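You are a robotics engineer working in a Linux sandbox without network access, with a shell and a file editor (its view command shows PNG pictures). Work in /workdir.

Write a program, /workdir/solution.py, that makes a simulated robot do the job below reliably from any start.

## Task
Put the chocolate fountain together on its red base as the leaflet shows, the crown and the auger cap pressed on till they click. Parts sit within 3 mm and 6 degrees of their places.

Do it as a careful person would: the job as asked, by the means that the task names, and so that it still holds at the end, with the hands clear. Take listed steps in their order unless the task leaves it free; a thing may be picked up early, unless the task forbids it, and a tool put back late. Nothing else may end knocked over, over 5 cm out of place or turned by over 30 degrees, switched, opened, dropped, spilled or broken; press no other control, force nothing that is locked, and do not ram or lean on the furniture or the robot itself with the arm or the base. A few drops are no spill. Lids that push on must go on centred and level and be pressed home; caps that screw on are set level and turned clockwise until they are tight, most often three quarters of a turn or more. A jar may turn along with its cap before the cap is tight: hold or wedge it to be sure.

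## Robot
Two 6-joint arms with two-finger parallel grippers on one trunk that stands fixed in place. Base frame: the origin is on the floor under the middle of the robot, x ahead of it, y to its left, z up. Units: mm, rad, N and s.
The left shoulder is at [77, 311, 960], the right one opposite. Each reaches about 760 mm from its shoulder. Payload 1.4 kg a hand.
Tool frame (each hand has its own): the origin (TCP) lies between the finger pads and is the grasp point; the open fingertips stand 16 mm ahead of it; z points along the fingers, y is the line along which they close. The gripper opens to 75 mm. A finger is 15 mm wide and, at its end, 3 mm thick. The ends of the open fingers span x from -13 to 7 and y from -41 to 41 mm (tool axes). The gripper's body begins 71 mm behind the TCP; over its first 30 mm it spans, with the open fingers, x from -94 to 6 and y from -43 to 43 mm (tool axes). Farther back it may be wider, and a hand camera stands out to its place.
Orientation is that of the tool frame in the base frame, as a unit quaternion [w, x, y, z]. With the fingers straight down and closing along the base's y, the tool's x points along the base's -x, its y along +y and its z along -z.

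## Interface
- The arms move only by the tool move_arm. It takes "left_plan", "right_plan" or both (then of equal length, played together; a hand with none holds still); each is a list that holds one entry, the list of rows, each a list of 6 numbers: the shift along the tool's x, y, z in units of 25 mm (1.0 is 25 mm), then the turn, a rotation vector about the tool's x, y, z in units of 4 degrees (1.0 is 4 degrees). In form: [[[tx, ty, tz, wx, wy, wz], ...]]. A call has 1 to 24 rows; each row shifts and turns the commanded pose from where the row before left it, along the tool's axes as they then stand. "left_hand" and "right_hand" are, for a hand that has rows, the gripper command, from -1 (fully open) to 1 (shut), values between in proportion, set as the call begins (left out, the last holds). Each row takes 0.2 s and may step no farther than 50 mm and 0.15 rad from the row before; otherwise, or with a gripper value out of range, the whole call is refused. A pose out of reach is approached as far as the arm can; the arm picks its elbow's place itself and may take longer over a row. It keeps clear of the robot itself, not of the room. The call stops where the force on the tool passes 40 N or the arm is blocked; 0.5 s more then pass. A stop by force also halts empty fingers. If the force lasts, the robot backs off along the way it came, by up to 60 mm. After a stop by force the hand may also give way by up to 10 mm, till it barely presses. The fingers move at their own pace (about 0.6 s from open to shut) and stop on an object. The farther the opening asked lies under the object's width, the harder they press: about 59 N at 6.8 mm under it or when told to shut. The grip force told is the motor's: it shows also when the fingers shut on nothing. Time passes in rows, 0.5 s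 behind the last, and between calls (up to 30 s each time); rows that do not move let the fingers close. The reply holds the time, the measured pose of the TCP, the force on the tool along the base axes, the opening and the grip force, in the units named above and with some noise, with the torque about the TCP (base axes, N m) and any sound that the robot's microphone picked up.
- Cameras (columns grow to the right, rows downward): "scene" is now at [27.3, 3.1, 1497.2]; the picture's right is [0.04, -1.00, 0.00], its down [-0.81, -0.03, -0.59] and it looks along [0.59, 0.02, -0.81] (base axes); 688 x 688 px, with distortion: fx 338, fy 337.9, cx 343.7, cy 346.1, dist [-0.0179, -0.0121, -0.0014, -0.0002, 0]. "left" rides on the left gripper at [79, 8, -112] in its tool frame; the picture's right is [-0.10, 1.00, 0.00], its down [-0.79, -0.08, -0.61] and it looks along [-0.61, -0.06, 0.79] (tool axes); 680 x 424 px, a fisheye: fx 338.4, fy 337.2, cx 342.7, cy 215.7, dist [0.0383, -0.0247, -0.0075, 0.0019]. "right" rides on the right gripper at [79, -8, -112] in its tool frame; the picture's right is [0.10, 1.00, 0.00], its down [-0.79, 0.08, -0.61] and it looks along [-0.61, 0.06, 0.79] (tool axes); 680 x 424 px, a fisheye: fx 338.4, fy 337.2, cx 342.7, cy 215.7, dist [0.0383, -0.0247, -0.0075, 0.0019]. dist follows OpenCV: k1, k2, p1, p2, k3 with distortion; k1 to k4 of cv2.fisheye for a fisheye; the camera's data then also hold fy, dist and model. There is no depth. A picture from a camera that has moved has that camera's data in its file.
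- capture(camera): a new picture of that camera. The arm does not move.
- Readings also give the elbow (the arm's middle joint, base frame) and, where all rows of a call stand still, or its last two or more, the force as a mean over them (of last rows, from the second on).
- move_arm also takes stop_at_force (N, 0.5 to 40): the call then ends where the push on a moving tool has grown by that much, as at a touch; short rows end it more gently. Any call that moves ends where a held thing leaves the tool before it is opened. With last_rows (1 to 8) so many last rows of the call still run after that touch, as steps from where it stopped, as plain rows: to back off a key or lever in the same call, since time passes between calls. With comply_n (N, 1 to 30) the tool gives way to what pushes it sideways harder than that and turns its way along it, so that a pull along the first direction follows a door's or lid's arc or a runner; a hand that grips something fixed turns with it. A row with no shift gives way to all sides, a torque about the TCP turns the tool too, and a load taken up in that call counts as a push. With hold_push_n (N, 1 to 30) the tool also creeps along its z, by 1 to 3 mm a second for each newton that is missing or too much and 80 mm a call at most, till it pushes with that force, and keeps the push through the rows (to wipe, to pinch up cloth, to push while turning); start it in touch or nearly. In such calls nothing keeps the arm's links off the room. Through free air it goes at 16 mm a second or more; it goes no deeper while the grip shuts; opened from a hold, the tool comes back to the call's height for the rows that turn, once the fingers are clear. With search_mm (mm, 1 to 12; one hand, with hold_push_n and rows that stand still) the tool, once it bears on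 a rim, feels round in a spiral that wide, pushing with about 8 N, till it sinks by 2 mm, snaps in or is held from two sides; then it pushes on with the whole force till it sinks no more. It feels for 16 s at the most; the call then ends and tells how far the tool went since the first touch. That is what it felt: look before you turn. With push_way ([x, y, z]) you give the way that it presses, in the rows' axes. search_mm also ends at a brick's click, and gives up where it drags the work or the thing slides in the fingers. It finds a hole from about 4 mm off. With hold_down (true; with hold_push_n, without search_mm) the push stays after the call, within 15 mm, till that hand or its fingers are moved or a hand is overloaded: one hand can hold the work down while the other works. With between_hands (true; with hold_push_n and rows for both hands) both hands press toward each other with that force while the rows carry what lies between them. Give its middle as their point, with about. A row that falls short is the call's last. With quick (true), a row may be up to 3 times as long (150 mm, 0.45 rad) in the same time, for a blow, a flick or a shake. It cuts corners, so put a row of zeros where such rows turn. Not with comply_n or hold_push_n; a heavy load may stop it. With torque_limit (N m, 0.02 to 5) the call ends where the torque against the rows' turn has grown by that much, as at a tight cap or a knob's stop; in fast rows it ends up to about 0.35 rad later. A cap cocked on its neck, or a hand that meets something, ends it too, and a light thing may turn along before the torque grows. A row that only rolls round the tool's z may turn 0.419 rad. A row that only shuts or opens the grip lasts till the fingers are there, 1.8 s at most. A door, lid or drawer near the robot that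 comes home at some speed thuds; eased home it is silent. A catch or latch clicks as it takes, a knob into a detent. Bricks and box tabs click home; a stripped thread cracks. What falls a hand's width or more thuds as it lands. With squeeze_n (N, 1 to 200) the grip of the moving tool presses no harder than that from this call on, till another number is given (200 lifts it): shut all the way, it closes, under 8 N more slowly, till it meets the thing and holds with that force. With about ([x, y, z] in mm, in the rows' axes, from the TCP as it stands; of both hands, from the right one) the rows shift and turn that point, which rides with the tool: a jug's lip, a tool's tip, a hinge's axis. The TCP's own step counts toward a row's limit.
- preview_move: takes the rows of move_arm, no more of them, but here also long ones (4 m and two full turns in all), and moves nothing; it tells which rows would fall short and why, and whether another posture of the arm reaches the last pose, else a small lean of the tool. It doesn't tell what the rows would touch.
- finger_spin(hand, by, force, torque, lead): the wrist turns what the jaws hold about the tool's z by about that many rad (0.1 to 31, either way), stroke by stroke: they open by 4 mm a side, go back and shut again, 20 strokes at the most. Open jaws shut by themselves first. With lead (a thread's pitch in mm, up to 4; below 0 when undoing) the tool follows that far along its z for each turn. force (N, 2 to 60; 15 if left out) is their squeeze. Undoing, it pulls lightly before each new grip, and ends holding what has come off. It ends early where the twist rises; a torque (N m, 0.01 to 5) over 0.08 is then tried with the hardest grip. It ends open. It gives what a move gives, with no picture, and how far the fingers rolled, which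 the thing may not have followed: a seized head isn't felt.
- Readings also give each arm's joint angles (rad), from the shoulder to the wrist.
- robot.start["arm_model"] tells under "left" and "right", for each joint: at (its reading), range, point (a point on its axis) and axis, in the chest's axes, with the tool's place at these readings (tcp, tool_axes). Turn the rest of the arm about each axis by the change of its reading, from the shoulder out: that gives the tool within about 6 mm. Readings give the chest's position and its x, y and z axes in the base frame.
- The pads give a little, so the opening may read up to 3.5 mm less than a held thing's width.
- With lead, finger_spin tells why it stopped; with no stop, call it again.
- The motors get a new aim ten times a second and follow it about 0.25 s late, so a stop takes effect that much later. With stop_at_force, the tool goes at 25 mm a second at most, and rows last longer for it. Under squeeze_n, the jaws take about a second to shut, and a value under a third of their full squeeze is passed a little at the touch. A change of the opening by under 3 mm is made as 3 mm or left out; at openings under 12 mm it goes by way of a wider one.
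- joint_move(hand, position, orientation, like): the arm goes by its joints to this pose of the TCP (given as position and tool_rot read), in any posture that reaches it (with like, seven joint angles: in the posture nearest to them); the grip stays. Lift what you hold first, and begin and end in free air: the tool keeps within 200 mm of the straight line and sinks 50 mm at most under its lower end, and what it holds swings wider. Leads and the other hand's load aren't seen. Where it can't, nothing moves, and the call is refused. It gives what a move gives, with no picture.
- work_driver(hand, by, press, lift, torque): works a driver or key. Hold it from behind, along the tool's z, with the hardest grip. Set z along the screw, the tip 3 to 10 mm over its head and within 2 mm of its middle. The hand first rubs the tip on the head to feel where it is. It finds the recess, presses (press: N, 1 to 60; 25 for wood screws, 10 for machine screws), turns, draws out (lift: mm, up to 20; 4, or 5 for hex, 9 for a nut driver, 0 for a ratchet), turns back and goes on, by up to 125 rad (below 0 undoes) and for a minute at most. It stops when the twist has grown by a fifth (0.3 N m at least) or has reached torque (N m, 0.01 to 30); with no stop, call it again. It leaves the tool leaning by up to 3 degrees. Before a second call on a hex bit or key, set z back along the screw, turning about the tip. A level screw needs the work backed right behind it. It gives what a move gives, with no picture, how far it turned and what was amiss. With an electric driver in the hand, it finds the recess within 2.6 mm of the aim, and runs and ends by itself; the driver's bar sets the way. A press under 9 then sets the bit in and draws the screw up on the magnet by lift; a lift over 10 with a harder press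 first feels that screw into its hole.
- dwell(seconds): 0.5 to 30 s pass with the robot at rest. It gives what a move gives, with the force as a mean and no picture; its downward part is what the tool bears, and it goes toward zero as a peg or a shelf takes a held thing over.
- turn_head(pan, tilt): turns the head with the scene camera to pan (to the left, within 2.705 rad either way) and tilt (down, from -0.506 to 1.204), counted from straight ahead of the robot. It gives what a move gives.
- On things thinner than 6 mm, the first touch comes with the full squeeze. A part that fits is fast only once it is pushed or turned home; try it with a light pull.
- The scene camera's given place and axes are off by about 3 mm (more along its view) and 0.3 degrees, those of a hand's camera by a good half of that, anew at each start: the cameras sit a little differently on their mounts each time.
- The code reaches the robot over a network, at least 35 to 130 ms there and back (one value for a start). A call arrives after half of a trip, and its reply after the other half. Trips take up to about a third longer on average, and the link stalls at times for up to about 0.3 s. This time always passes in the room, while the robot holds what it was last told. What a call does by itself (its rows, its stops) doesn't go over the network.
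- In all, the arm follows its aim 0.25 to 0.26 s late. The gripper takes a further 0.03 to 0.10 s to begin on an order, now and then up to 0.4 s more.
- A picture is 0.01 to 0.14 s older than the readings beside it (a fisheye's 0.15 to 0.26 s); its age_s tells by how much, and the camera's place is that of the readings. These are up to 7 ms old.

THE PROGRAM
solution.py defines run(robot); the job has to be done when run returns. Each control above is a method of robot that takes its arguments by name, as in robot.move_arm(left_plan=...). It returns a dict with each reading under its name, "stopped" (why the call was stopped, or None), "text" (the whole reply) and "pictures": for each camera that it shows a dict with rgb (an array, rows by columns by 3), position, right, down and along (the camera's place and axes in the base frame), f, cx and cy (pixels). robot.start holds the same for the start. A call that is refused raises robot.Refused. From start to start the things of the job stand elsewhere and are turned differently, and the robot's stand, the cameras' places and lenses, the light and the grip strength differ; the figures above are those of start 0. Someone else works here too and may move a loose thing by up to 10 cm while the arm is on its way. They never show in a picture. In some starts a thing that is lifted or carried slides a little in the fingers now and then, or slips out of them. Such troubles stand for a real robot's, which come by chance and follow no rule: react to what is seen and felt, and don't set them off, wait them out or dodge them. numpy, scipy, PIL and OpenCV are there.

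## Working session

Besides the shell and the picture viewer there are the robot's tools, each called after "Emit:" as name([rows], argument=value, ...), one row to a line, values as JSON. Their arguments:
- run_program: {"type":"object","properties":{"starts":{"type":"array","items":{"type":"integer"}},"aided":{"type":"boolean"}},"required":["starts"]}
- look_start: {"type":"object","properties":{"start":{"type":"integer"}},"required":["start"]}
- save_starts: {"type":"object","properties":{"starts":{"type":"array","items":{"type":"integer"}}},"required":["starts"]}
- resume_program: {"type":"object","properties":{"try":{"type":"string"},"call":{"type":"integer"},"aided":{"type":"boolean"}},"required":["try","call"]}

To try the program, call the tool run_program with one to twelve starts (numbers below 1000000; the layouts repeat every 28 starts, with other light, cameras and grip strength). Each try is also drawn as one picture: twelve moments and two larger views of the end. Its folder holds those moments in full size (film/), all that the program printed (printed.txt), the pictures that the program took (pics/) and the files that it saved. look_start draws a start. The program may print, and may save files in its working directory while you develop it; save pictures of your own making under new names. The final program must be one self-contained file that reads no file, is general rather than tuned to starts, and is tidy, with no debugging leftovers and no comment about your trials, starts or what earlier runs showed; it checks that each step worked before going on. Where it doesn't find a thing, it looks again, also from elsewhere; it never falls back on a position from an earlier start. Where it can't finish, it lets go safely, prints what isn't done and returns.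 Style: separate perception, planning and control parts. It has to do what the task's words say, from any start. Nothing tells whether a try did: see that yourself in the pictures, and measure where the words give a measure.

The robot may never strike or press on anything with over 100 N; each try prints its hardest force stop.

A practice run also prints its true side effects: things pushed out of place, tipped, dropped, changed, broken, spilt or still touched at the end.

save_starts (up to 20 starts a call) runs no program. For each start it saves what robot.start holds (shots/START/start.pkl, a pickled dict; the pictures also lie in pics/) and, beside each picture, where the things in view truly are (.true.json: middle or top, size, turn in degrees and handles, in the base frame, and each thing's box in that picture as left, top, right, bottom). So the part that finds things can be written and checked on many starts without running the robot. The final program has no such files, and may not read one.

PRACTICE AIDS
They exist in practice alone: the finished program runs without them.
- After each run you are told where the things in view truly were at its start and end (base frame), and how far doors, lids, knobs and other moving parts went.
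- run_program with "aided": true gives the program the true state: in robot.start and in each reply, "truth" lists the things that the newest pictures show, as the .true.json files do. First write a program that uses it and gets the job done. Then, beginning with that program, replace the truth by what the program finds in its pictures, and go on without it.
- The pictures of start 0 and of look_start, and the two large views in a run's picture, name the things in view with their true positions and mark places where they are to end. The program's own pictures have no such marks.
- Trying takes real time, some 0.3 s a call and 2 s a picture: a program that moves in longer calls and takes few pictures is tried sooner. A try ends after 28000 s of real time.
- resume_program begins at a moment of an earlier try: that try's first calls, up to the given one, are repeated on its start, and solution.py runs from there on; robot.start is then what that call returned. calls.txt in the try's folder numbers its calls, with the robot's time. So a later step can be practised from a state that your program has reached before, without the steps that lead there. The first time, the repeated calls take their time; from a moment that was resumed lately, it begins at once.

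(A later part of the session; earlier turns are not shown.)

```bash
cd /workdir; cat src/5_control.py
```

```text
# ============================================================== Control

class Trouble(Exception):
    """Something did not go as planned."""


class NoPath(Trouble):
    """A move was not begun, as there is no way to its goal."""


class Eyes:
    """Takes pictures and fits the world to them."""

    def __init__(self, robot, world):
        self.robot, self.world = robot, world

    def picture(self, camera):
        view = View(camera, self.robot.capture(camera=camera)["pictures"][camera])
        self.world.read_view(view)
        return view

    def recognise(self, views):
        """The parts that the views show where they are expected."""
        return {part for view in views for part, fit in self.world.observe(view).items() if fit.good}

    def look(self, *cameras):
        return self.recognise([self.picture(camera) for camera in cameras])


class Arm:
    """Moves an arm's tool to true poses.

    Every move starts from the reading, so that repeating it takes up what the soft joints left."""

    STILL = [0.0] * 6

    def __init__(self, robot, world, planner, side):
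        self.robot, self.world, self.planner, self.side = robot, world, planner, side
        self.state = world.arms[side]
        self.lead = np.zeros(6)     # how far the joints' commands have got ahead since the arm last travelled
        self.opening = OPEN         # what the fingers were last opened to
        self.snapped = False

    @property
    def pose(self):
        return self.world.pose(self.state)

    @staticmethod
    def rows_through(poses):
        steps = inverse(poses[:-1]) @ poses[1:]
        return np.c_[steps[:, :3, 3] / 25, rotvec(steps[:, :3, :3]) / (4 * DEG)].tolist()

    def commands(self, postures, stride):
        """The commanded poses, one to a row, that lead through the postures; slower at both ends."""
        poses = self.state.kinematics.tool(np.vstack([self.state.q, postures]) + self.lead) @ self.state.leftover
        places, rotations = poses[:, :3, 3], Rotation.from_matrix(poses[:, :3, :3])
        lengths = np.maximum(np.linalg.norm(np.diff(places, axis=0), axis=1),
                             300 * (rotations[:-1].inv() * rotations[1:]).magnitude()) + 1e-6
        run, marks = np.r_[0, np.cumsum(lengths)], [0]
        while marks[-1] < run[-1]:
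            marks.append(marks[-1] + min(stride, 9 + 0.45 * min(marks[-1], run[-1] - marks[-1])))
        marks = np.minimum(np.array(marks) * run[-1] / marks[-1], run[-1])
        return frame(interp1d(run, places, axis=0)(marks), Slerp(run, rotations)(marks).as_matrix())

    def send(self, rows, opening=None):
        """Plays rows, and lets the arm come to rest."""
        rows = rows + [self.STILL] * 2
        options = {} if opening is None else {self.side + "_hand": 1 - 2 * opening / OPEN}
        self.opening = opening or self.opening
        for first in range(0, len(rows), 24):
            try:
                reply = self.robot.move_arm(**{self.side + "_plan": [rows[first:first + 24]]}, **options)
            except self.robot.Refused as refusal:
                raise Trouble(f"the {self.side} arm refused to move: {refusal}") from refusal
            self.world.read(reply)
            self.snapped |= any(word in line for line in reply["text"].splitlines() if "heard" in line
                                for word in ("snap", "click"))
            if reply["stopped"] or "out of reach" in reply["text"]:
                self.lead = np.zeros(6)     # the robot has dropped its command
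                raise Trouble(f"the {self.side} arm stopped short: {reply['stopped'] or 'out of reach'}")

    def allows(self, poses):
        """Whether the robot itself finds that it can go through the poses."""
        rows = self.rows_through(poses[np.r_[0:len(poses) - 1:1 + len(poses) // 23, -1]])
        try:
            return "every row is in reach" in self.robot.preview_move(**{self.side + "_plan": [rows]})["text"]
        except self.robot.Refused:
            return False

    def travel(self, goals, opening=None):
        """Goes by a free path to the first of the poses that it can get to."""
        self.lead = np.zeros(6)
        for goal in goals:
            for path in itertools.islice(self.planner.paths(self.side, goal, max(self.state.gap, opening or 0)), 4):
                poses = self.commands(path, 34)
                if self.allows(poses):
                    return self.send(self.rows_through(poses), opening)
        raise NoPath(f"the {self.side} arm finds no free path")

    def park(self):
        parked = self.planner.parked(self.side)
        if np.linalg.norm(self.pose[:3, 3] - parked[:3, 3]) > 40:
            self.travel([parked])

    def shift(self, change):
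        """Moves the joints' commands by a change, in a straight line."""
        command = self.state.q + self.lead + change
        self.send(self.rows_through(self.commands(self.state.q + change, 15)))
        self.lead = command - self.state.q

    def way_to(self, pose):
        change = self.state.joints_for(pose) - self.state.q
        if not np.isfinite(change).all():
            raise Trouble(f"the {self.side} arm cannot reach that far")
        return change

    def reach(self, pose):
        self.shift(self.way_to(pose))

    def settle(self, pose, tolerance):
        """Moves till the tool is within the tolerance of a pose."""
        for _ in range(5):
            if np.abs(apply(inverse(pose) @ self.pose, [[0, 0, 0], [0, 0, -60]])).max() < tolerance:
                break
            self.reach(pose)

    def press(self, pose, forces):
        """Bears straight down at a pose with growing force till something snaps, and lets up again."""
        start = self.state.q + self.lead
        try:
            for force in forces:
                spring = self.state.kinematics.spring(self.state.q, force - self.state.push)
                self.state.push = force
                self.shift(0.6 * self.way_to(pose) + spring)
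                if self.snapped:
                    break
        finally:
            self.state.push = 0.0
            self.shift(start - self.state.q - self.lead)

    def grip(self, opening):
        self.send([self.STILL] * 2, opening)

    def wait(self, seconds):
        self.world.read(self.robot.dwell(seconds=seconds))


class Hand(Arm):
    """Takes parts and lowers them along lines.

    A line is a function that gives the latest estimate of a frame at the table's height, with z along the line."""

    def __init__(self, robot, world, planner, eyes, side):
        super().__init__(robot, world, planner, side)
        self.eyes = eyes
        self.stall = 0.0    # how far the hand was told to go down since it last did

    @property
    def part(self):
        return next(iter(self.world.carried(self.state)), None)

    def aim_at(self, part):
        view = self.eyes.picture(self.side)
        if part not in self.eyes.recognise([view]):
            self.world.loosen(part, ON_TABLE)
            if part not in self.eyes.recognise([view]):
                if not self.world.prop_up(view, part, self.world.pose(part)[:3, 3]):
                    self.world.miss(part)
                raise Trouble(f"the {part.kind} is not where it was")

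    def pick(self, transfer):
        part, step, planner = transfer.part, transfer.step, self.planner

        def grasp():
            return self.world.pose(part) @ step.grasp(transfer.yaw, transfer.tilt)

        self.travel(planner.lookouts(part, step, grasp()), step.opening)
        planner.tried.append(transfer)
        self.aim_at(part)
        self.close_on(part, step, grasp)

    def close_on(self, part, step, grasp):
        """Goes in along the fingers to the latest estimate of a grasp, and grips the part."""
        self.settle(self.planner.before(grasp()), 2.5)
        self.reach(backed_off(grasp(), 14))
        self.aim_at(part)
        self.settle(raised(grasp(), 1), 1.5)
        self.settle(grasp(), 0.9)
        self.grip(0)
        if not -5 < self.state.gap - step.width < 3:
            self.world.loosen(part, ON_TABLE)
            raise Trouble(f"the fingers missed the {part.kind}")
        self.world.take(part, self.state)

    def inspect(self, *others, afresh=False):
        """Finds how the held part sits in the fingers; returns all parts that were seen."""
        part, views = self.part, [self.eyes.picture(camera) for camera in (self.side, *others)]
        self.world.loosen(part, HELD_CREEP)
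        seen = set() if afresh else self.eyes.recognise(views[:1])
        if part not in seen:
            self.world.retake(part, views)
            seen = self.eyes.recognise(views[:1])
        if part not in seen:
            self.world.take(part, self.state, doubt=3)
            seen = self.eyes.recognise(views[:1])
        seen |= self.eyes.recognise(views[1:])
        if part not in seen:
            raise Trouble(f"the {part.kind} does not show between the fingers")
        return seen

    def grip_height(self):
        """How far up the held part the fingers are."""
        return inverse(self.world.held(self.part))[2, 3]

    def standing(self, line):
        """How far up the line the held part's foot is, and how far beside it."""
        x, y, z = (inverse(line()) @ self.world.pose(self.part))[:3, 3]
        return z, np.hypot(x, y)

    def steer(self, line, drop):
        """Moves the held part down by drop, and on to the line."""
        pose, height = self.world.pose(self.part), self.standing(line)[0]
        lean = np.cross(pose[:3, 2], line()[:3, 2])
        righting = turn(lean * ramp(np.linalg.norm(lean), 0.4 * DEG, 1.2 * DEG))
        self.reach(frame(apply(line(), [UP * (height - drop)])[0], righting) @ frame(-pose[:3, 3]) @ self.pose)
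        sunk = height - self.standing(line)[0]
        self.stall = 0.0 if drop > 0 and sunk > max(1, 0.6 * drop) else max(0.0, self.stall + drop - sunk)

    def glide(self, line, height):
        """Moves the held part up or down the line to about a height, unless it lands on something."""
        for _ in range(14):
            over = self.standing(line)[0] - height
            if abs(over) < 3 or over > 0 and self.stall > 12:
                break
            self.steer(line, np.clip(0.9 * over, -25, 25))

    def ease(self, line):
        """Takes back most of the push that has built up."""
        if self.stall > 4:
            self.steer(line, 2 - self.stall)
        self.stall = 0.0

    def thread(self, line, gate, watch):
        """Brings the held part's foot past a narrow fit, starting anew where it lands on a rim."""
        for attempt in range(6):
            self.glide(line, gate + 8)
            watch(afresh=attempt > 0)
            for _ in range(14):
                height, aside = self.standing(line)
                over = height - gate
                if over < -2.5:
                    return
                if self.stall > 10:
                    break
                lined_up = aside < 0.6 and over < 3.5 or over < -0.8
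                self.steer(line, over + 4 if lined_up else np.clip(over - 1.5, 0.5, 4))
                if attempt:
                    watch()
            self.ease(line)
            self.steer(line, -6)
        raise Trouble(f"the {self.part.kind} does not find its way on")

    def sink(self, line, seat, watch):
        """Lowers the held part till it rests; returns whether that is at its seat."""
        for patience in (12, 20, 35):
            for _ in range(24):
                over = self.standing(line)[0] - seat
                if over < -2 or over < 2.5 and self.stall > 4:
                    return True
                if self.stall > patience:
                    break
                self.steer(line, np.clip(0.8 * over - 1, 4, 8 if self.stall > 6 else 25))
            self.ease(line)
            watch(afresh=True)
        return False

    def rock(self, line, drop, twist=0.0):
        """Like steer, for a part that is fixed to the auger and so turns about the drive peg."""
        place, height = self.world.pose(self.part)[:3, 3], self.standing(line)[0]
        pivot, goal = apply(line(), [UP * PEG, UP * (height - drop)])
        rotation = turn(UP * twist) @ aligning(place - pivot, goal - pivot)
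        self.reach(frame(goal, rotation) @ frame(-place) @ self.pose)

    def centre(self, line, watch):
        """Shifts the seated part on to the line, as far as its play allows."""
        move, looks, tolerance = (self.rock, 6, 0.5) if self.part.kind == "cap" else (self.steer, 2, 0.7)
        rest = None
        for _ in range(looks):
            watch()
            rest = rest or self.standing(line)[0] - 0.3
            if self.standing(line)[1] < tolerance:
                break
            for _ in range(3):
                move(line, self.standing(line)[0] - rest)
                if self.standing(line)[1] < 0.7 * tolerance:
                    break

    def release(self, pose, parent):
        """Lets go of the held part, which is to come to rest at a pose, and backs off."""
        start, part = self.pose, self.part
        self.world.put(part, pose, SETTLING, parent)
        self.grip(STEP_OF[part.kind].opening)
        self.reach(backed_off(start, 60))
```

```bash
cd /workdir; cat src/2_perception.py
```

```text
# ============================================================== Perception

def disc(radius):
    return cv2.getStructuringElement(cv2.MORPH_ELLIPSE, (2 * radius + 1,) * 2)


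class View:
    """A picture, its lens and its edges."""

    DIRECTIONS = 12

    def __init__(self, camera, picture):
        self.camera = camera
        axes = np.transpose([picture["right"], picture["down"], picture["along"]])
        self.given = frame(picture["position"], Rotation.from_matrix(axes).as_matrix())
        self.focal = np.array([picture["f"], picture["fy"]])
        self.centre = np.array([picture["cx"], picture["cy"]])
        self.dist, self.fisheye = picture["dist"], picture["model"] == "fisheye"
        self.rgb = picture["rgb"].astype(np.float32)
        self.size = np.array(self.rgb.shape[1::-1])
        self.smooth = cv2.GaussianBlur(self.rgb, (0, 0), 0.6)
        self.edge_maps = {}

    def pixels(self, points):
        """Where points that are given in the camera's axes show."""
        k, (x, y, z) = self.dist, np.moveaxis(points, -1, 0)
        if self.fisheye:
            r = np.hypot(x, y) + 1e-9
            t = np.arctan2(r, z)
            gain = t * np.polyval([k[3], k[2], k[1], k[0], 1], t * t) / r
            return np.stack([x * gain, y * gain], -1) * self.focal + self.centre
        x, y = x / np.maximum(z, 1), y / np.maximum(z, 1)
        r2 = np.minimum(x * x + y * y, 3)
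        gain = 1 + r2 * (k[0] + r2 * (k[1] + r2 * k[4]))
        return np.stack([x * gain + 2 * k[2] * x * y + k[3] * (r2 + 2 * x * x),
                         y * gain + k[2] * (r2 + 2 * y * y) + 2 * k[3] * x * y], -1) * self.focal + self.centre

    def shows(self, points):
        pixels = self.pixels(points)
        inside = np.all((pixels > 4) & (pixels < self.size - 5), -1)
        return inside & (angle_between(points, UP) < 58 * DEG)

    def normals(self, points, tangents):
        along = unit(self.pixels(points + 0.1 * tangents) - self.pixels(points))
        return along[:, ::-1] * [-1, 1]

    def edge_map(self, slack):
        """For each direction, how much each pixel looks like an edge, give or take slack pixels."""
        if slack not in self.edge_maps:
            if slack:
                maps = [cv2.GaussianBlur(cv2.dilate(m, disc(slack)), (0, 0), 0.6 * slack) for m in self.edge_map(0)]
            else:
                image = cv2.GaussianBlur(22 * np.sqrt(self.rgb + 8), (0, 0), 0.9)
                gx, gy = (cv2.Sobel(image, cv2.CV_32F, *d, scale=1 / 8) for d in ((1, 0), (0, 1)))
                xx, xy, yy = (cv2.transform(m, np.full((1, 3), 1 / 3)) for m in (gx * gx, gx * gy, gy * gy))
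                power = xx + yy + 1e-6
                clear = np.sqrt(power) / (np.sqrt(power) + 4)
                maps = []
                for a in np.arange(self.DIRECTIONS) * np.pi / self.DIRECTIONS:
                    c, s = np.float32(np.cos(a)), np.float32(np.sin(a))
                    share = (c * c * xx + 2 * c * s * xy + s * s * yy) / power
                    maps.append(clear * (np.square(np.square(share)) - 0.27))
            self.edge_maps[slack] = np.array(maps)
        return self.edge_maps[slack]

    def edginess(self, pixels, normals, slack=0):
        """The edge map's value for line points; pixels may hold many placings of the same points."""
        direction = np.rint(np.arctan2(normals[:, 1], normals[:, 0]) / np.pi * self.DIRECTIONS).astype(int)
        u, v = (np.clip(pixels[..., i] + 0.5, 0, self.size[i] - 1).astype(np.int32) for i in (0, 1))
        return self.edge_map(slack)[direction % self.DIRECTIONS, v, u]

    def nearest_edges(self, pixels, normals, reach):
        """How far along its normal each line point has an edge, its strength, and whether it runs along the line."""
        joined = (np.linalg.norm(np.diff(pixels, axis=0), axis=1) < 5) & (np.sum(normals[1:] * normals[:-1], 1) > 0.85)
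        index = np.arange(len(pixels))
        before, after = index - np.r_[False, joined], index + np.r_[joined, False]

        def along_lines(values):
            for _ in range(2):
                values = (values[before] + values + values[after]) / 3
            return values

        step = 0.5
        offsets = np.arange(-reach - 1, reach + 1.01, step)
        tangents, profile = normals[:, ::-1] * [-1, 1], 0
        for aside in (-0.8, 0.8):
            grid = (pixels + aside * tangents)[:, None] + offsets[:, None] * normals[:, None]
            profile = profile + cv2.remap(self.smooth, grid.astype(np.float32), None, cv2.INTER_CUBIC,
                                          borderMode=cv2.BORDER_REPLICATE) / 2
        slope = np.sqrt(np.mean(along_lines(profile[:, 2:] - profile[:, :-2]) ** 2, 2)) / (2 * step)
        a, b, c = slope[:, :-2], slope[:, 1:-1], slope[:, 2:]
        peak = (b >= a) & (b > c)
        offsets = offsets[2:-2] + peak * step * 0.5 * (a - c) / np.minimum(a - 2 * b + c, -1e-6)
        best = np.argmax(peak * b / (b + 4) * np.exp(-0.5 * (offsets / (0.6 * reach)) ** 2), 1)
        offsets, strength = offsets[index, best], (b * peak)[index, best]
        parallel = along_lines(self.edginess(pixels + offsets[:, None] * normals, normals)) > 0.05
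        return offsets, strength, parallel


class Belief:
    """A Gaussian over named blocks of numbers."""

    def __init__(self):
        self.mean, self.cov, self.blocks = np.zeros(0), np.zeros((0, 0)), {}

    def reset(self, name, sigma, mean=0.0):
        """Makes a block independent of the rest; sigma is a vector or a root of the covariance."""
        root = np.diag(sigma) if np.ndim(sigma) == 1 else sigma
        if name not in self.blocks:
            self.blocks[name] = np.arange(len(root)) + len(self.mean)
            self.mean, self.cov = np.pad(self.mean, (0, len(root))), np.pad(self.cov, (0, len(root)))
        self.fade(self.blocks[name], 0, root @ root.T)
        self.mean[self.blocks[name]] = mean

    def fade(self, index, keep, noise):
        """Scales some of the numbers by keep and adds noise with the given covariance."""
        scale = np.ones(len(self.mean))
        scale[index] = keep
        self.mean, self.cov = self.mean * scale, self.cov * np.outer(scale, scale)
        self.cov[np.ix_(index, index)] += noise


class ArmState:
    """An arm's readings and a model of how its true pose differs from them.

    The errors are six rows of six: joint offsets, sag under load, play, slack that changes with
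    the posture, and the misplacement of the arm's foot and of the camera on the hand."""

    SIGMA = np.array([np.array([1, 1, 1, 3.5, 1.5, 3.5]) * DEG,
                      np.array([0, 0.03, 0.08, 0.3, 0.7, 0]) * DEG,
                      np.array([0.08, 0.03, 0.03, 0.04, 0.05, 0.05]) * DEG,
                      np.array([0.05, 0.05, 0.05, 0.08, 0.08, 0.08]) * DEG,
                      [12, 12, 12, 0.3 * DEG, 0.8 * DEG, 0.3 * DEG],
                      [1.1, 1.1, 2.2, 0.25 * DEG, 0.25 * DEG, 0.25 * DEG]])
    USUAL = np.array([[0] * 6, [0, 0.04, 0, 0.4, 0.5, 0], [0.12, 0.01, 0.01, 0.02, 0.05, 0.05],
                      [0] * 6, [0] * 6, [0] * 6]) * DEG
    PLAY = 0.12 * DEG

    def __init__(self, side, start, belief):
        self.side, self.belief = side, belief
        self.kinematics = Kinematics(start["arm_model"][side], start["chest position"])
        self.mount = inverse(self.kinematics.rest) @ View(side, start["pictures"][side]).given
        belief.reset(side, self.SIGMA.ravel(), self.USUAL.ravel())
        self.block = belief.blocks[side]
        self.q, self.lag = self.kinematics.at, np.zeros(6)
        self.push = 0.0     # with which the tool bears down on something, in N
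        self.read(start)

    def read(self, reply):
        w, x, y, z = reply[self.side + "_tool_rot"]
        self.gap = reply[self.side + "_finger_gap"]
        self.move_to(frame(reply[self.side + "_position"], Rotation.from_quat([x, y, z, w]).as_matrix()))

    def move_to(self, reading):
        q = self.kinematics.joints(reading)
        q = q if np.all(np.isfinite(q)) else self.q
        travel = q - self.q
        keep = np.exp(-np.abs(travel) / 0.2 - np.linalg.norm(travel) / 1.0)
        self.belief.fade(self.block[18:24], keep, np.diag((1 - keep ** 2) * self.SIGMA[3] ** 2))
        self.q, self.lag = q, np.clip(self.lag - travel / self.PLAY, -1, 1)
        self.weight, self.levers = self.kinematics.torques(q), self.kinematics.levers(q)
        self.leftover = inverse(self.kinematics.tool(q)) @ reading

    @property
    def load(self):
        return self.weight + self.push * self.levers

    def errors(self, mean):
        """The joints' errors, and the frame by which the whole arm is misplaced."""
        offset, sag, play, slack, stand, _ = mean[self.block].reshape(6, 6)
        foot = frame(self.kinematics.foot)
        return offset + sag * self.load + play * self.lag + slack, foot @ nudge(stand) @ inverse(foot)

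    def tool(self, mean):
        """The true pose of the tool, and how it twists with each number of the belief."""
        bent, stand = self.errors(mean)
        points, axes = self.kinematics.skeleton(self.q + bent)
        screws = adjoint(stand) @ np.vstack([np.cross(points, axes).T, axes.T])
        jacobian = np.zeros((6, len(mean)))
        jacobian[:, self.block[:30]] = np.hstack([screws, screws * self.load, screws * self.lag, screws,
                                                  adjoint(frame(self.kinematics.foot))])
        return stand @ self.kinematics.tool(self.q + bent) @ self.leftover, jacobian

    def camera(self, mean):
        pose, jacobian = self.tool(mean)
        pose = pose @ self.mount @ nudge(mean[self.block[30:]])
        jacobian[:, self.block[30:]] = adjoint(pose)
        return pose, jacobian

    def joints_for(self, pose):
        """What the joints read when the tool truly has the pose (or each of a stack of poses)."""
        bent, stand = self.errors(self.belief.mean)
        return self.kinematics.joints(inverse(stand) @ pose @ inverse(self.leftover)) - bent

    def true_tool(self, q):
        bent, stand = self.errors(self.belief.mean)
        return stand @ self.kinematics.tool(q + bent) @ self.leftover


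def spread(aside, height, lean):
    return np.array([aside, aside, height, lean * DEG, lean * DEG, 0])


# How unsure a part's pose is when it has just been found or let go, and how much it may
# shift from one look to the next.
ON_TABLE, ON_PEG, SETTLING = spread(4, 0.3, 0.1), spread(0.6, 0.5, 1), spread(1, 1.5, 1.2)
TIPPING, ASKEW, PROPPED, MOVED = spread(2, 0.5, 1.5), spread(3, 8, 4), spread(6, 3, 4), spread(45, 0, 0)
HELD_CREEP, STACK_CREEP, WOBBLE = spread(0.1, 0.15, 0.15), spread(0.08, 0.03, 0.08), spread(0.2, 0.1, 0.4)
IN_FINGERS = np.array([1.8, 0.5, 1.8, 0.7 * DEG, 3 * DEG, 0.7 * DEG])


@dataclass(eq=False)
class Part:
    """A thing with a known shape that rests in the room, on another part or in a hand."""
    kind: str
    nominal: np.ndarray = None
    parent: object = None
    slipped_at: np.ndarray = None   # where it last fell out of the fingers

    @property
    def shape(self):
        return SHAPES[self.kind]


@dataclass
class Fit:
    """How well a part's lines lie on a picture's edges, and how unlikely that place was."""
    points: int
    quality: float
    surprise: float

    @property
    def good(self):
        return self.quality > 0.45 + 0.6 / np.sqrt(self.points) and self.surprise < 30


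def good_share(fits):
    """How many of the lines in sight belong to good fits."""
    fits = [fit for fit in fits if fit]
    return sum(fit.points for fit in fits if fit.good) / max(1, sum(fit.points for fit in fits))


class World:
    """What is known of the arms, the cameras and the parts."""

    SPACING = 3.0
    FEWEST = 14

    def __init__(self, start):
        self.belief, self.parts, self.missed = Belief(), [], []
        self.belief.reset("scene", [3, 3, 10, 0.4 * DEG, 0.4 * DEG, 0.4 * DEG])
        self.belief.reset("misfit", np.zeros(6))
        self.arms = {side: ArmState(side, start, self.belief) for side in SIDES}
        self.random = np.random.default_rng(0)

    def read(self, reply):
        for arm in self.arms.values():
            arm.read(reply)

    def read_view(self, view):
        """A hand's picture tells where its arm has come to rest."""
        if view.camera in self.arms:
            arm = self.arms[view.camera]
            arm.move_to(view.given @ inverse(arm.mount))

    def put(self, part, pose, sigma, parent=None):
        """From now on the part is taken to rest on parent, at about this pose."""
        if part not in self.parts:
            self.parts.append(part)
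        part.parent, part.nominal = parent, inverse(self.pose(parent)) @ pose
        self.belief.reset(part, sigma)

    def forget(self, part):
        """The part's place is no longer known, nor that of what rests on it."""
        for other in self.carried(part):
            self.forget(other)
        self.parts.remove(part)

    def miss(self, part):
        """A close look has not shown the part where it was taken to be."""
        self.missed.append((part.kind, self.pose(part)[:3, 3]))
        self.forget(part)

    def misses(self, kind, spot):
        return sum(kind == other and np.linalg.norm((spot - place)[:2]) < 12 for other, place in self.missed)

    def carried(self, carrier):
        return [part for part in self.parts if part.parent is carrier]

    def take(self, part, arm, doubt=1, slide=0):
        """From now on the part is taken to be centred between the arm's fingers, and lower by slide."""
        held = inverse(self.pose(arm)) @ self.pose(part) @ frame(-UP * slide)
        held = frame(held[:3, 3] * [1, 0, 1], aligning(held[:3, 2], unit(held[:3, 2] * [1, 0, 1])) @ held[:3, :3])
        self.put(part, self.pose(arm) @ held, adjoint(inverse(held)) * IN_FINGERS * doubt, arm)

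    @contextlib.contextmanager
    def supposing(self, part):
        """Whatever is learnt within is dropped again."""
        saved = self.belief.mean.copy(), self.belief.cov.copy(), part.nominal, list(self.parts)
        yield
        self.belief.mean, self.belief.cov, part.nominal, self.parts = saved

    def loosen(self, part, sigma):
        self.belief.fade(self.belief.blocks[part], 1, np.diag(sigma ** 2))

    def room(self, spots):
        """How far each spot on the table is from the nearest part that stands on it."""
        return np.min([np.linalg.norm(self.pose(part)[:2, 3] - spots[..., :2], axis=-1) - part.shape.radius
                       for part in self.carried(None)] + [np.full(spots.shape[:-1], np.inf)], 0)

    def locate(self, thing, mean):
        """The pose of a part, a tool or a view's camera, with its jacobian."""
        if thing is None:
            return np.eye(4), np.zeros((6, len(mean)))
        if isinstance(thing, ArmState):
            return thing.tool(mean)
        if isinstance(thing, Part):
            pose, jacobian = self.locate(thing.parent, mean)
            block = self.belief.blocks[thing]
            pose = pose @ thing.nominal @ nudge(mean[block])
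            jacobian[:, block] = adjoint(pose)
            return pose, jacobian
        if thing.camera in self.arms:
            return self.arms[thing.camera].camera(mean)
        block, place = self.belief.blocks["scene"], frame(thing.given[:3, 3])
        jacobian = np.zeros((6, len(mean)))
        jacobian[:, block] = adjoint(place)
        return place @ nudge(mean[block]) @ inverse(place) @ thing.given, jacobian

    def pose(self, thing):
        return self.locate(thing, self.belief.mean)[0]

    def held(self, part):
        """A part's pose in the frame of what carries it."""
        return part.nominal @ nudge(self.belief.mean[self.belief.blocks[part]])

    def hider(self, eye):
        """A function that tells which points the parts and the arms hide from the eye."""
        bodies = [(part.shape, inverse(self.pose(part))) for part in self.parts]
        hulls, balls = [ConvexHull(box(*PLATE.T)).equations], []
        for arm in self.arms.values():
            tool = self.pose(arm)
            for piece in hand_pieces(arm.gap):
                planes = ConvexHull(apply(tool, piece)).equations - [0, 0, 0, 1.5]
                if np.max(planes @ np.r_[eye, 1]) > 0:
                    hulls.append(planes)
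            balls += zip(*link_balls(arm.kinematics, arm.q))

        def hidden(points):
            rays = points - eye
            result = np.zeros(len(points), bool)

            def passes(centre, radius):
                share = np.clip(rays @ (centre - eye) / np.sum(rays * rays, 1), 0, 1)
                return np.linalg.norm(eye + share[:, None] * rays - centre, axis=1) < radius

            for centre, radius in balls:
                result |= passes(centre, radius)
            for shape, back in bodies:
                middle = apply(inverse(back), [UP * shape.height / 2])[0]
                near = ~result & passes(middle, np.hypot(shape.radius, shape.height / 2))
                if near.any():
                    result[near] = shape.hides(apply(back, points[near]), apply(back, [eye])[0])
            for planes in hulls:
                a, b = points @ planes[:, :3].T + planes[:, 3], planes @ np.r_[eye, 1]
                share = a / np.where(a == b, 1e-9, a - b)
                result |= np.where(a > b, share, 0).max(1).clip(0) < np.where(a < b, share, 1).min(1).clip(None, 1)
            return result

        return hidden

    def lines(self, view, part, hidden):
        """The points of the part's lines that the view should show, and their directions."""
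        pose = self.pose(part)
        seen = inverse(self.pose(view)) @ pose
        eye = inverse(seen)[:3, 3]
        points, tangents = part.shape.outline(eye, self.SPACING * np.linalg.norm(eye) / view.focal[0])
        keep = view.shows(apply(seen, points))
        keep[keep] = ~hidden(apply(pose, points[keep]))
        return points[keep], tangents[keep]

    def project(self, view, part, points, tangents, mean):
        """Pixels and normals of line points, how they move with the part's twist, and that twist's jacobian."""
        (camera, camera_jacobian), (pose, jacobian) = self.locate(view, mean), self.locate(part, mean)
        misfit = self.belief.blocks["misfit"]
        jacobian = adjoint(inverse(pose)) @ (jacobian - camera_jacobian)
        jacobian[:, misfit] = np.eye(6)
        seen = inverse(camera) @ pose @ nudge(mean[misfit])
        spots = apply(seen, points)
        pixels = view.pixels(spots)
        shift = np.stack([view.pixels(spots + 0.01 * axis) - pixels for axis in seen[:3, :3].T], -1) / 0.01
        motion = np.concatenate([shift, np.cross(points[:, None], shift)], -1)
        return pixels, view.normals(spots, tangents @ seen[:3, :3].T), motion, jacobian

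    def search(self, view, pixels, normals, motion):
        """The likeliest placing of the lines on the edges, in units of the columns of motion."""
        pick = slice(None, None, 1 + len(pixels) // 120)
        pixels, normals, motion = pixels[pick], normals[pick], motion[pick]
        _, spread, modes = np.linalg.svd(np.einsum("nik,ni->nk", motion, normals), full_matrices=False)
        spread /= np.sqrt(len(pixels))
        if spread[0] < 0.5:
            return np.zeros(6)
        motion = (motion @ modes.T).reshape(-1, 6).astype(np.float32)
        best, scatter = np.zeros((1, 6)), np.full(6, 1.4)
        for slack in [s for s in (2, 1) if spread[0] > 2 * s] + [0, 0]:
            count = int(np.clip(60 * np.prod(np.maximum(1, spread * scatter / (1 + slack))), 400, 12000))
            noise = self.random.normal(size=(count, 6)) * scatter * (spread > 0.3)
            trials = np.vstack([best, best[np.arange(count) % len(best)] + noise])
            placed = pixels.astype(np.float32) + (trials.astype(np.float32) @ motion.T).reshape(len(trials), -1, 2)
            score = view.edginess(placed, normals, slack).mean(1) - 0.004 * np.sum(trials ** 2, 1)
            best = trials[np.argsort(-score)[:4 + 12 * slack]]
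            scatter = np.minimum(1, (0.5 + 0.6 * slack) / (spread + 1e-9))
        return best[0] @ modes

    def fit(self, view, part, hidden):
        """Fits a part's lines to the view. A good fit goes into the belief; None: it is not in sight."""
        belief = self.belief
        points, tangents = self.lines(view, part, hidden)
        if len(points) < self.FEWEST:
            return None
        eye = (inverse(self.pose(part)) @ self.pose(view))[:3, 3] - points.mean(0)
        pixel, size = np.linalg.norm(eye) / view.focal[0], np.sqrt(points.var(0).sum())
        blurred = np.r_[0.15 * pixel, 0.15 * pixel, 0.25 * pixel * np.linalg.norm(eye) / size, [0.2 * pixel / size] * 3]
        belief.reset("misfit", adjoint(frame(points.mean(0), aligning(UP, unit(eye)))) * blurred)

        pixels, normals, motion, jacobian = self.project(view, part, points, tangents, belief.mean)
        variances, axes = np.linalg.eigh(jacobian @ belief.cov @ jacobian.T)
        sigmas = np.sqrt(np.maximum(variances, 1e-12))
        pull = axes @ (self.search(view, pixels, normals, motion @ (axes * sigmas)) / sigmas)
        mean = belief.mean + belief.cov @ jacobian.T @ pull
        for reach in (3, 2, 2, 1.5):
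            pixels, normals, motion, jacobian = self.project(view, part, points, tangents, mean)
            offsets, strength, parallel = view.nearest_edges(pixels, normals, reach)
            across = np.einsum("nik,ni->nk", motion, normals)
            target = offsets + across @ jacobian @ (mean - belief.mean)
            spread, left = jacobian @ belief.cov @ jacobian.T, offsets
            for _ in range(4):
                weight = strength ** 2 / (strength ** 2 + 9) / (1 + (3.5 * left / reach) ** 2) ** 2
                information = (across.T * weight) @ across
                damping = np.linalg.inv(np.eye(6) + information @ spread)
                pull = damping @ (across.T * weight) @ target
                left = target - across @ spread @ pull
            mean = belief.mean + belief.cov @ jacobian.T @ pull
        on_edge = (np.abs(left) < 0.9) & (strength > 1.2) & parallel
        result = Fit(len(points), np.mean(on_edge) / part.shape.showing, pull @ spread @ pull)
        if result.good:
            gain = belief.cov @ jacobian.T
            belief.mean, belief.cov = mean, belief.cov - gain @ damping @ information @ gain.T
            belief.cov = (belief.cov + belief.cov.T) / 2
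        return result

    def fit_fingers(self, view):
        """Finds how a camera sits on its hand from the outline of the open fingers."""
        fingers = Part("fingers", np.eye(4), self.arms[view.camera])
        self.belief.reset(fingers, np.zeros(6))
        return self.fit(view, fingers, lambda points: np.zeros(len(points), bool))

    def retake(self, part, views):
        """Drops what is known of how a held part sits, but for how far the views show it to have slid."""
        arm = part.parent
        room = part.shape.height + 12 - inverse(self.held(part))[2, 3]

        def merit(slide):
            with self.supposing(part):
                self.take(part, arm, 1.3, slide)
                fits = [fit for view in views if (fit := self.fit(view, part, self.hider(self.pose(view)[:3, 3])))]
            quality = sum(fit.quality * fit.points for fit in fits) / max(1, sum(fit.points for fit in fits))
            return quality - 0.08 * bool(slide)

        self.take(part, arm, 1.3, max(np.arange(-5, max(room, 6), 5), key=merit))

    def prop_up(self, view, part, spot):
        """Fits a part that has fallen near a spot as leaning on something; returns whether the view agrees."""
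        if part.slipped_at is None or np.linalg.norm((spot - part.slipped_at)[:2]) > 150:
            return False

        def fitted(pose):
            self.put(part, pose, PROPPED)
            fit = self.fit(view, part, self.hider(self.pose(view)[:3, 3]))
            return fit.quality if fit and fit.good else 0

        def merit(pose):
            with self.supposing(part):
                return fitted(pose)

        pivots = [np.array([np.cos(a), np.sin(a), 0]) for a in np.arange(0, 360, 40) * DEG]
        poses = [frame([*spot[:2], TABLE + part.shape.radius * np.sin(lean)], turn(pivot * lean))
                 for lean in np.array([9, 17, 25]) * DEG for pivot in pivots]
        best = max(poses, key=merit)
        if merit(best) < 0.7:
            return False
        fitted(best)
        return True

    def observe(self, view):
        """Fits every part in sight; returns a Fit for each."""
        hidden = self.hider(self.pose(view)[:3, 3])
        counts = {part: len(self.lines(view, part, hidden)[0]) for part in self.parts}
        order = sorted((part for part in self.parts if counts[part] >= self.FEWEST), key=counts.get, reverse=True)
        prior, outcomes = (self.belief.mean, self.belief.cov), []
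        for first in order[:3]:
            self.belief.mean, self.belief.cov = prior[0].copy(), prior[1].copy()
            fits = {part: self.fit(view, part, hidden) for part in sorted(order, key=lambda p: p is not first)}
            fits = {part: fit for part, fit in fits.items() if fit}
            support = sum(np.sqrt(fit.points) for fit in fits.values() if fit.good)
            outcomes.append((support, fits, self.belief.mean, self.belief.cov))
            if support >= 0.6 * sum(np.sqrt(fit.points) for fit in fits.values()):
                break
        if not outcomes:
            return {}
        _, fits, self.belief.mean, self.belief.cov = max(outcomes, key=lambda outcome: outcome[0])
        return fits

    def follow(self, view, carrier):
        """Fits a part and all that rests on it anew, as it may have been moved; returns whether they showed."""
        prior = self.belief.mean.copy(), self.belief.cov.copy()
        group, hidden = [carrier, *self.carried(carrier)], self.hider(self.pose(view)[:3, 3])
        for doubt in (MOVED, MOVED / 5):
            self.loosen(carrier, doubt)
            group.sort(key=lambda part: -len(self.lines(view, part, hidden)[0]))
            if good_share([self.fit(view, part, self.hider(self.pose(view)[:3, 3])) for part in group]) > 0.6:
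                return True
        self.belief.mean, self.belief.cov = prior
        return False
```

```bash
cd /workdir; cat src/3_finding.py; cat dev/t77.py dev/t63.py dev/sum.sh; cat dev/x8.py
```

```text
def ramp(value, start, end):
    return np.clip((value - start) / (end - start), 0, 1)


class Survey:
    """Looks over the table in one view for the parts, and for what else is on it."""

    AREA = np.array([[130, -620], [850, 620]])
    TILE = 40
    SURE = 0.76
    CLIPPED = 246

    def __init__(self, world, view):
        self.world, self.view = world, view
        camera = world.pose(view)
        self.eye, self.back = camera[:3, 3], inverse(camera)
        self.hidden = world.hider(self.eye)
        middle = box(np.arange(250, 600, 8), np.arange(-260, 300, 8), [TABLE])
        self.middle = self.pixels(middle[self.sees(middle)])
        self.colours = self.sort_colours()

    def pixels(self, points):
        return self.view.pixels(apply(self.back, points))

    def sees(self, points):
        return self.view.shows(apply(self.back, points)) & ~self.hidden(points)

    def sample(self, image, pixels):
        u, v = (np.clip(pixels[..., i] + 0.5, 0, self.view.size[i] - 1).astype(np.int32) for i in (0, 1))
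        return image[v, u]

    def sort_colours(self):
        """How well each pixel fits each named colour, judged against the table's own."""
        rgb = cv2.GaussianBlur(self.view.rgb, (0, 0), 0.8)
        logs = np.log(rgb + 12)
        samples = self.sample(rgb, self.middle) if len(self.middle) > 50 else rgb[::8, ::8].reshape(-1, 3)
        samples = np.log(12 + samples[samples.max(1) <= max(self.CLIPPED, np.percentile(samples.max(1), 15))])
        green = samples @ [-0.5, 1, -0.5]
        difference = logs - np.median(samples[green >= np.median(green)], 0)
        # An overexposed channel may be as bright as the table would be there.
        restored = np.where(rgb > self.CLIPPED, difference.max(2, keepdims=True), difference)
        hues = np.float32([[0.5, -1, 0.5], [1, 0, -1], [1 / 3] * 3])
        (pink, warm, light), (off_green, off_grey, _) = (np.moveaxis(d @ hues.T, 2, 0) for d in (difference, restored))
        neutral = ramp(np.abs(warm), 0.25, 0.12)
        rough = cv2.morphologyEx(light, cv2.MORPH_GRADIENT, np.ones((3, 3), np.uint8))
        plain = ramp(np.abs(off_grey), 0.25, 0.12) * ramp(light, -0.7, -0.45) * ramp(rough, 0.2, 0.08)
        table, white = ramp(np.abs(off_green), 0.05, 0.03) * plain, rgb.min(2) > self.CLIPPED
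        return {"red": ramp(pink, 0.15, 0.3) * ramp(warm, 0.3, 0.6),
                "wood": ramp(warm, 0.12, 0.25) * ramp(pink, 0.2, 0.1) * ramp(light, -0.8, -0.55),
                "dark": ramp(light, -0.35, -0.8) * neutral,
                "steel": ramp(pink, 0.02, 0.05) * neutral * ramp(light, -1.1, -0.7),
                "table": table * (1 - 0.6 * white), "bare": table * ramp(off_grey, 0.06, 0.02),
                "plain": plain, "white": white}

    def rings(self, kind, spot):
        """The points of the part's coloured rings that would show, and a ring of table round it."""
        shape, a = SHAPES[kind], np.linspace(0, 2 * np.pi, 20, endpoint=False)
        for r, z, colour in COLOURS[kind] + [(shape.radius + 10.5, 0, "table")]:
            points = np.c_[r * np.cos(a), r * np.sin(a), np.full(len(a), z)]
            points = points[~shape.hides(points, self.eye - spot)]
            if len(points):
                yield points + spot, colour

    def match(self, kind, spot, shifts, careful=False):
        """How much edges and colours speak for the part at spot + each shift.

        A careful match leaves out what known things hide."""
        shape, view, eye = SHAPES[kind], self.view, self.eye - spot

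        def placed(points):
            pixels = self.pixels(points)
            return pixels + np.tensordot(shifts, self.pixels(points + np.eye(3)[:, None]) - pixels, 1)

        def shown(points):
            return self.sees(points) if careful else np.ones(len(points), bool)

        rings = [(points[shown(points)], colour) for points, colour in self.rings(kind, spot)]
        if len(rings) < 2 or any(len(points) == 0 for points, _ in rings):
            return np.zeros(len(shifts))
        *own, around = [self.sample(self.colours[colour], placed(points)).mean(1) for points, colour in rings]
        likely = (np.mean(own, 0) > 0.25) & (around > 0.2)
        score = likely * 0.3 * (np.mean(own, 0) + around)
        if likely.any():
            points, tangents = shape.outline(eye, World.SPACING * np.linalg.norm(eye) / view.focal[0])
            keep = np.flatnonzero(~shape.hides(points, eye))
            keep = keep[::1 + len(keep) // 100]
            seen = shown(points[keep] + spot)
            if seen.mean() < 0.55:
                return np.zeros(len(shifts))
            points, tangents, shifts = points[keep[seen]] + spot, tangents[keep[seen]], shifts[likely]
            normals = view.normals(apply(self.back, points), tangents @ self.back[:3, :3].T)
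            score[likely] += view.edginess(placed(points), normals).mean(1)
        return score

    def best_near(self, kind, spot, span, careful=False):
        pixel = np.linalg.norm(self.eye - spot) / self.view.focal[0]
        steps = np.linspace(-span / 2, span / 2, int((2.5 if careful else 1.1) * span / pixel) + 2)
        shifts = box(steps, steps, [0])
        score = self.match(kind, spot, shifts, careful)
        return score.max(), spot + shifts[score.argmax()]

    def find(self, parts):
        """Looks for parts whose place is not known, and puts those it finds into the world; returns the rest."""
        tiles = box(*(np.arange(low, high, self.TILE) for low, high in self.AREA.T), [TABLE])
        tiles = tiles[self.view.shows(apply(self.back, tiles))]
        table = tiles[self.sample(self.colours["table"], self.pixels(tiles)) > 0.3]
        tiles = tiles[np.any(np.linalg.norm(tiles[:, None] - table, axis=2) < 125, 1)]
        leads = []
        for kind in dict.fromkeys(part.kind for part in parts):
            peaks = sorted((self.best_near(kind, tile, self.TILE) for tile in tiles), key=lambda peak: -peak[0])
            leads += [(kind, spot) for score, spot in peaks[:12] if score > 0.45]
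        missing = self.place_upright(parts, leads)
        return [part for part in missing if not self.place_leaning(part, leads)]

    def place_upright(self, parts, leads):
        """Puts parts at the leads that match them best; returns the parts that are left."""
        missing = list(parts)
        while missing:
            wanted = {part.kind: part for part in missing}
            leads = [(kind, spot) for kind, spot in leads
                     if kind in wanted and self.world.room(spot) > SHAPES[kind].radius - 4]
            matches = [self.best_near(kind, spot, 6, careful=True) for kind, spot in leads]
            scores = [score - 0.15 * self.world.misses(kind, spot) for (kind, _), (score, spot) in zip(leads, matches)]
            if max(scores, default=0) < self.SURE:
                break
            best = np.argmax(scores)
            part = wanted[leads.pop(best)[0]]
            self.world.put(part, frame(matches[best][1]), ON_TABLE)
            hidden = self.world.hider(self.eye)
            fit = self.world.fit(self.view, part, hidden)
            if fit and fit.good:
                missing.remove(part)
                self.hidden = hidden
            else:
                self.world.forget(part)
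        return missing

    def place_leaning(self, part, leads):
        """Puts a part at the first of its leads where it shows as leaning; returns whether there is one."""
        for kind, spot in leads:
            if kind == part.kind and self.world.room(spot) > -10 and self.world.prop_up(self.view, part, spot):
                return True
        return False

    def silhouette(self, bodies):
        """The pixels that convex bodies and their shadows cover."""
        mask = np.zeros(self.view.size[::-1], np.uint8)
        for points in bodies:
            cv2.fillConvexPoly(mask, cv2.convexHull(np.rint(self.pixels(points)).astype(np.int32)), 1)
        return cv2.dilate(mask, disc(7)) > 0

    def bare_table(self, known):
        """The pixels of the table's colour.

        What is overexposed may as well be something white, so only wide areas of it round the parts count."""
        stretches, count = ndimage.label(ndimage.binary_opening(self.colours["bare"] > 0.5, np.ones((3, 3))))
        main = stretches == np.bincount(self.sample(stretches, self.middle), minlength=2)[1:].argmax() + 1
        clipped = ndimage.mean(self.view.smooth.max(2) > self.CLIPPED, stretches, np.arange(1, count + 1))
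        green = (main | np.r_[False, clipped < 0.8][stretches]) & ~self.colours["white"]
        wide = cv2.morphologyEx(np.uint8(main | known), cv2.MORPH_OPEN, disc(12)) > 0
        return green | main & ndimage.binary_propagation(known & wide, mask=wide)

    def clutter(self, earlier=None):
        """How high unknown things may stand on the table; what the parts hide is taken from an earlier look."""
        bodies = {part: apply(self.world.pose(part), part.shape.surface(12)) for part in self.world.parts}
        known = self.silhouette([box(PLATE[:, 0], np.linspace(*PLATE[:, 1], 9), PLATE[:, 2]), *bodies.values()])
        green = self.bare_table(known)
        taken = np.array([~green, ~green & (self.colours["plain"] < 0.5)]) & ~known
        if earlier:
            new = [part for part in self.world.carried(None) if earlier.distance(self.world.pose(part)[:3, 3]) < 0]
            new += [other for part in new for other in self.world.carried(part)]
            taken |= earlier.taken & known & ~self.silhouette(bodies[part] for part in new)
        xs, ys = (np.arange(low, high, Clutter.CELL) for low, high in self.AREA.T)
        cells = box(xs, ys, [TABLE]).reshape(len(xs), len(ys), 3)

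        def heights(mask, thinnest, highest):
            mask = ndimage.binary_opening(mask, np.ones((thinnest, thinnest)))
            patches = ndimage.label(mask, np.ones((3, 3)))[0]
            mask = ndimage.binary_dilation(mask & (np.bincount(patches.ravel()) > 25)[patches], iterations=2)
            levels = [self.sample(mask, self.pixels(cells + UP * z)) for z in np.arange(0, highest, Clutter.CELL)]
            return np.cumprod(levels, 0).sum(0) * Clutter.CELL

        def within(points, margin):
            planes = ConvexHull(points).equations
            return np.all(cells[..., :2] @ planes[:, :2].T + planes[:, 2] < -margin, -1)

        free = self.sample(green, self.pixels(cells)) & self.view.shows(apply(self.back, cells))
        free = ndimage.binary_opening(free, iterations=4)
        top = cells[free][:, :2]
        on_table, beside = within(top, 12), ~within(top, 0) & (cells[..., 0] > top[:, 0].min())
        result = on_table * heights(taken[0], 1, 150) + beside * heights(taken[1], 9, 70)
        edge = self.back_edge(free | (self.world.room(cells) < 0), self.sample(taken[0], self.pixels(cells)))
        behind = np.arange(len(xs))[:, None] - edge
        result = np.where(behind > -3, np.clip(2 * Clutter.CELL * (behind + 1), 0, 270), result)
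        return Clutter(self.AREA[0], result, on_table, taken)

    @staticmethod
    def back_edge(free, taken):
        """For each column of cells, the row where the free table ends and the leaflets lean back."""
        rows, columns = np.indices(free.shape)
        last = np.max(rows * free, 0)
        shown = np.flatnonzero(free.any(0) & np.all(taken | (np.abs(rows - last - 3) > 1), 0))
        edge = np.full(len(last), len(free))
        for side in ("previous", "next") if len(shown) > 1 else ():
            edge = np.fmin(edge, interp1d(shown, last[shown], side, bounds_error=False)(columns[0]))
        return ndimage.grey_closing(np.where(free.any(0), np.maximum(edge, last), 2 * len(free)), 21)


class Clutter:
    """The things that are no parts of the fountain, as heights over a grid on the table."""

    CELL = 6

    def __init__(self, corner, heights, on_table, taken):
        self.corner = np.r_[corner, TABLE]
        self.taken = taken      # the pixels of the scene camera that they cover
        filled = np.arange(0, 340, self.CELL) < heights[..., None]
        self.field = ndimage.distance_transform_edt(~filled).astype(np.float32) * self.CELL - self.CELL / 2
        self.bare = ndimage.distance_transform_edt(on_table & (heights == 0)) * self.CELL
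        self.rim = ndimage.distance_transform_edt(on_table) * self.CELL

    def cell(self, points):
        index = np.rint((points - self.corner) / self.CELL).astype(int)
        return tuple(np.moveaxis(np.clip(index, 0, np.array(self.field.shape) - 1), -1, 0))

    def distance(self, points):
        return self.field[self.cell(points)]

    def free_round(self, spots):
        """The radius of bare table round each spot."""
        return self.bare[self.cell(spots)[:2]]

    def inland(self, points):
        """How far the points are from the table's edges."""
        return self.rim[self.cell(points)[:2]]
from lib import *
def state(run,k):
    W,P,v=reviewed(run,k); base=[p for p in W.parts if p.kind=='base'][0]
    on=sorted(W.carried(base),key=lambda p:(round(W.pose(p)[2,3]/8),p.kind!='auger',W.pose(p)[2,3])); stack=[base]+on
    rest=[p for p in W.parts if p not in stack and p.kind!='stand']; loose=[]
    for st in LEAFLET[len(on):]:
        p=[p for p in rest if p.kind==st.kind and p not in loose]; loose.append(p[0] if p else Part(st.kind))
    return W,P,stack,loose
if __name__=='__main__':
  for k in range(0,8):
    W,P,stack,loose=state('031_start77',k)
    sp=min((p for p in loose if p.kind=='spacer'),key=lambda p:W.pose(p)[1,3]); st=STEP_OF['spacer']
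    print(k,len(stack),W.pose(stack[0])[:2,3].round(),[(o.side[0],round(o.tilt/DEG),round(o.yaw/DEG),round(float(o.cost),1)) for o in P.grips(sp,st,st.tilts+P.STEEP)],[(o.side[0],round(o.tilt/DEG),round(float(o.cost),1)) for o in P.relays(sp,st,stack)])
from t77 import *
d,L,S=getrun('035_start63'); K=sorted(n for n in S if isinstance(n,tuple)); print(K)
k=[i for i,n in enumerate(K) if n[1]>=521][0]
W,P,stack,loose=state('035_start63',k); sp=loose[0]; st=STEP_OF['spacer']; print(sp.kind,W.pose(sp)[:3,3])
cv2.imwrite('a.png',clutter_image(W,P.clutter))
a=W.arms['left']
for tilt in (70,60,48,36,20,0):
    g=W.pose(sp)@st.grasp(P.YAWS,tilt*DEG); tools=np.stack([P.before(g),g,raised(g,45)],1); q=a.joints_for(tools)
    m=np.nan_to_num(a.kinematics.margin(q),nan=-1).min(-1); ok=m>0
    if not ok.any(): print(tilt,'none',m.max()); continue
    O=P.obstacles('left',ignore=[sp]); c=O.clearance(q[ok],st.opening,False)
    O2=Obstacles(W,None,a,ignore=[sp]); c2=O2.clearance(q[ok],st.opening,False)
    print(tilt,[(int(round(y/DEG)),int(x.min()),int(x2.min())) for y,x,x2 in zip(P.YAWS[ok],c,c2)])
#!/bin/bash
# sum.sh run-prefix : the key lines of each try
for d in /workdir/runs/$1*; do echo "== $(basename $d)"; grep -E "TROUBLE|REGRIP|NOT |RELAY|!!|Traceback|Error|sunk False|FOUND" $d/trace.txt | tail -n +2 | grep -v "heard: snap'\]\|FOUND stn [-0-9,]*$\|TROUBLE in send" | sed 's/TROUBLE in/T:/; s/move_arm stopped in//' | awk '!s[substr($0,index($0," "))]++' | cut -c1-${2:-100}; done

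# ---- dev only: let go of tiers and the crown in mid-carry, once each
_DROPPED=set(); _RNG=np.random.default_rng(); _send=Arm.send
def _d6(self,rows,opening=None):
    part=getattr(self,'part',None)
    if part and part.kind in ('large tier','medium tier','small tier','crown') and part.kind not in _DROPPED and part.kind not in _OVER and len(rows)>9 and opening is None:
        _DROPPED.add(part.kind); k=int(_RNG.integers(2,8))
        self.world.read(self.robot.move_arm(**{self.side+'_plan':[rows[:k]]}))
        at=self.world.pose(part)[:3,3]
        self.world.read(self.robot.move_arm(**{self.side+'_plan':[rows[k:k+3]],self.side+'_hand':1-2*min(75,self.state.gap+9)/75}))
        self.lead=np.zeros(6); trace('DROP FOUND',part.kind,'row',k,'of',len(rows),_v(at,0))
        raise Trouble('drop '+part.kind[:3])
    return _send(self,rows,opening)
Arm.send=_d6

_OVER=[k for k in ('large tier','medium tier','small tier') if _RNG.random()<0.55]

# ---- dev only: let go of each tier and the crown once, half over a neighbour
_bring=Assembly.bring_over
def _dropping(A,hand):
    part,W=hand.part,A.world
    if part.kind in _OVER and part.kind not in _DROPPED:
        _DROPPED.add(part.kind); here=W.pose(part)[:3,3]
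        others=sorted((p for p in W.carried(None) if p.kind not in('base','stand')),key=lambda p:np.linalg.norm(W.pose(p)[:3,3]-here))
        for other in others[:3]:
            a=_RNG.uniform(0,7); r=_RNG.uniform(0.5,1)*(part.shape.radius+other.shape.radius)*0.8
            spot=W.pose(other)[:3,3]+[r*np.cos(a),r*np.sin(a),48]
            try: hand.travel([carrying(W.held(part),spot,heading(hand.pose))])
            except NoPath: continue
            hand.grip(min(75,hand.state.gap+9)); trace('DROP FOUND',part.kind,'on',other.kind,_v(spot,0),'r',int(r))
            raise Trouble('drop '+part.kind[:3])
    return _bring(A,hand)
Assembly.bring_over=_dropping
```

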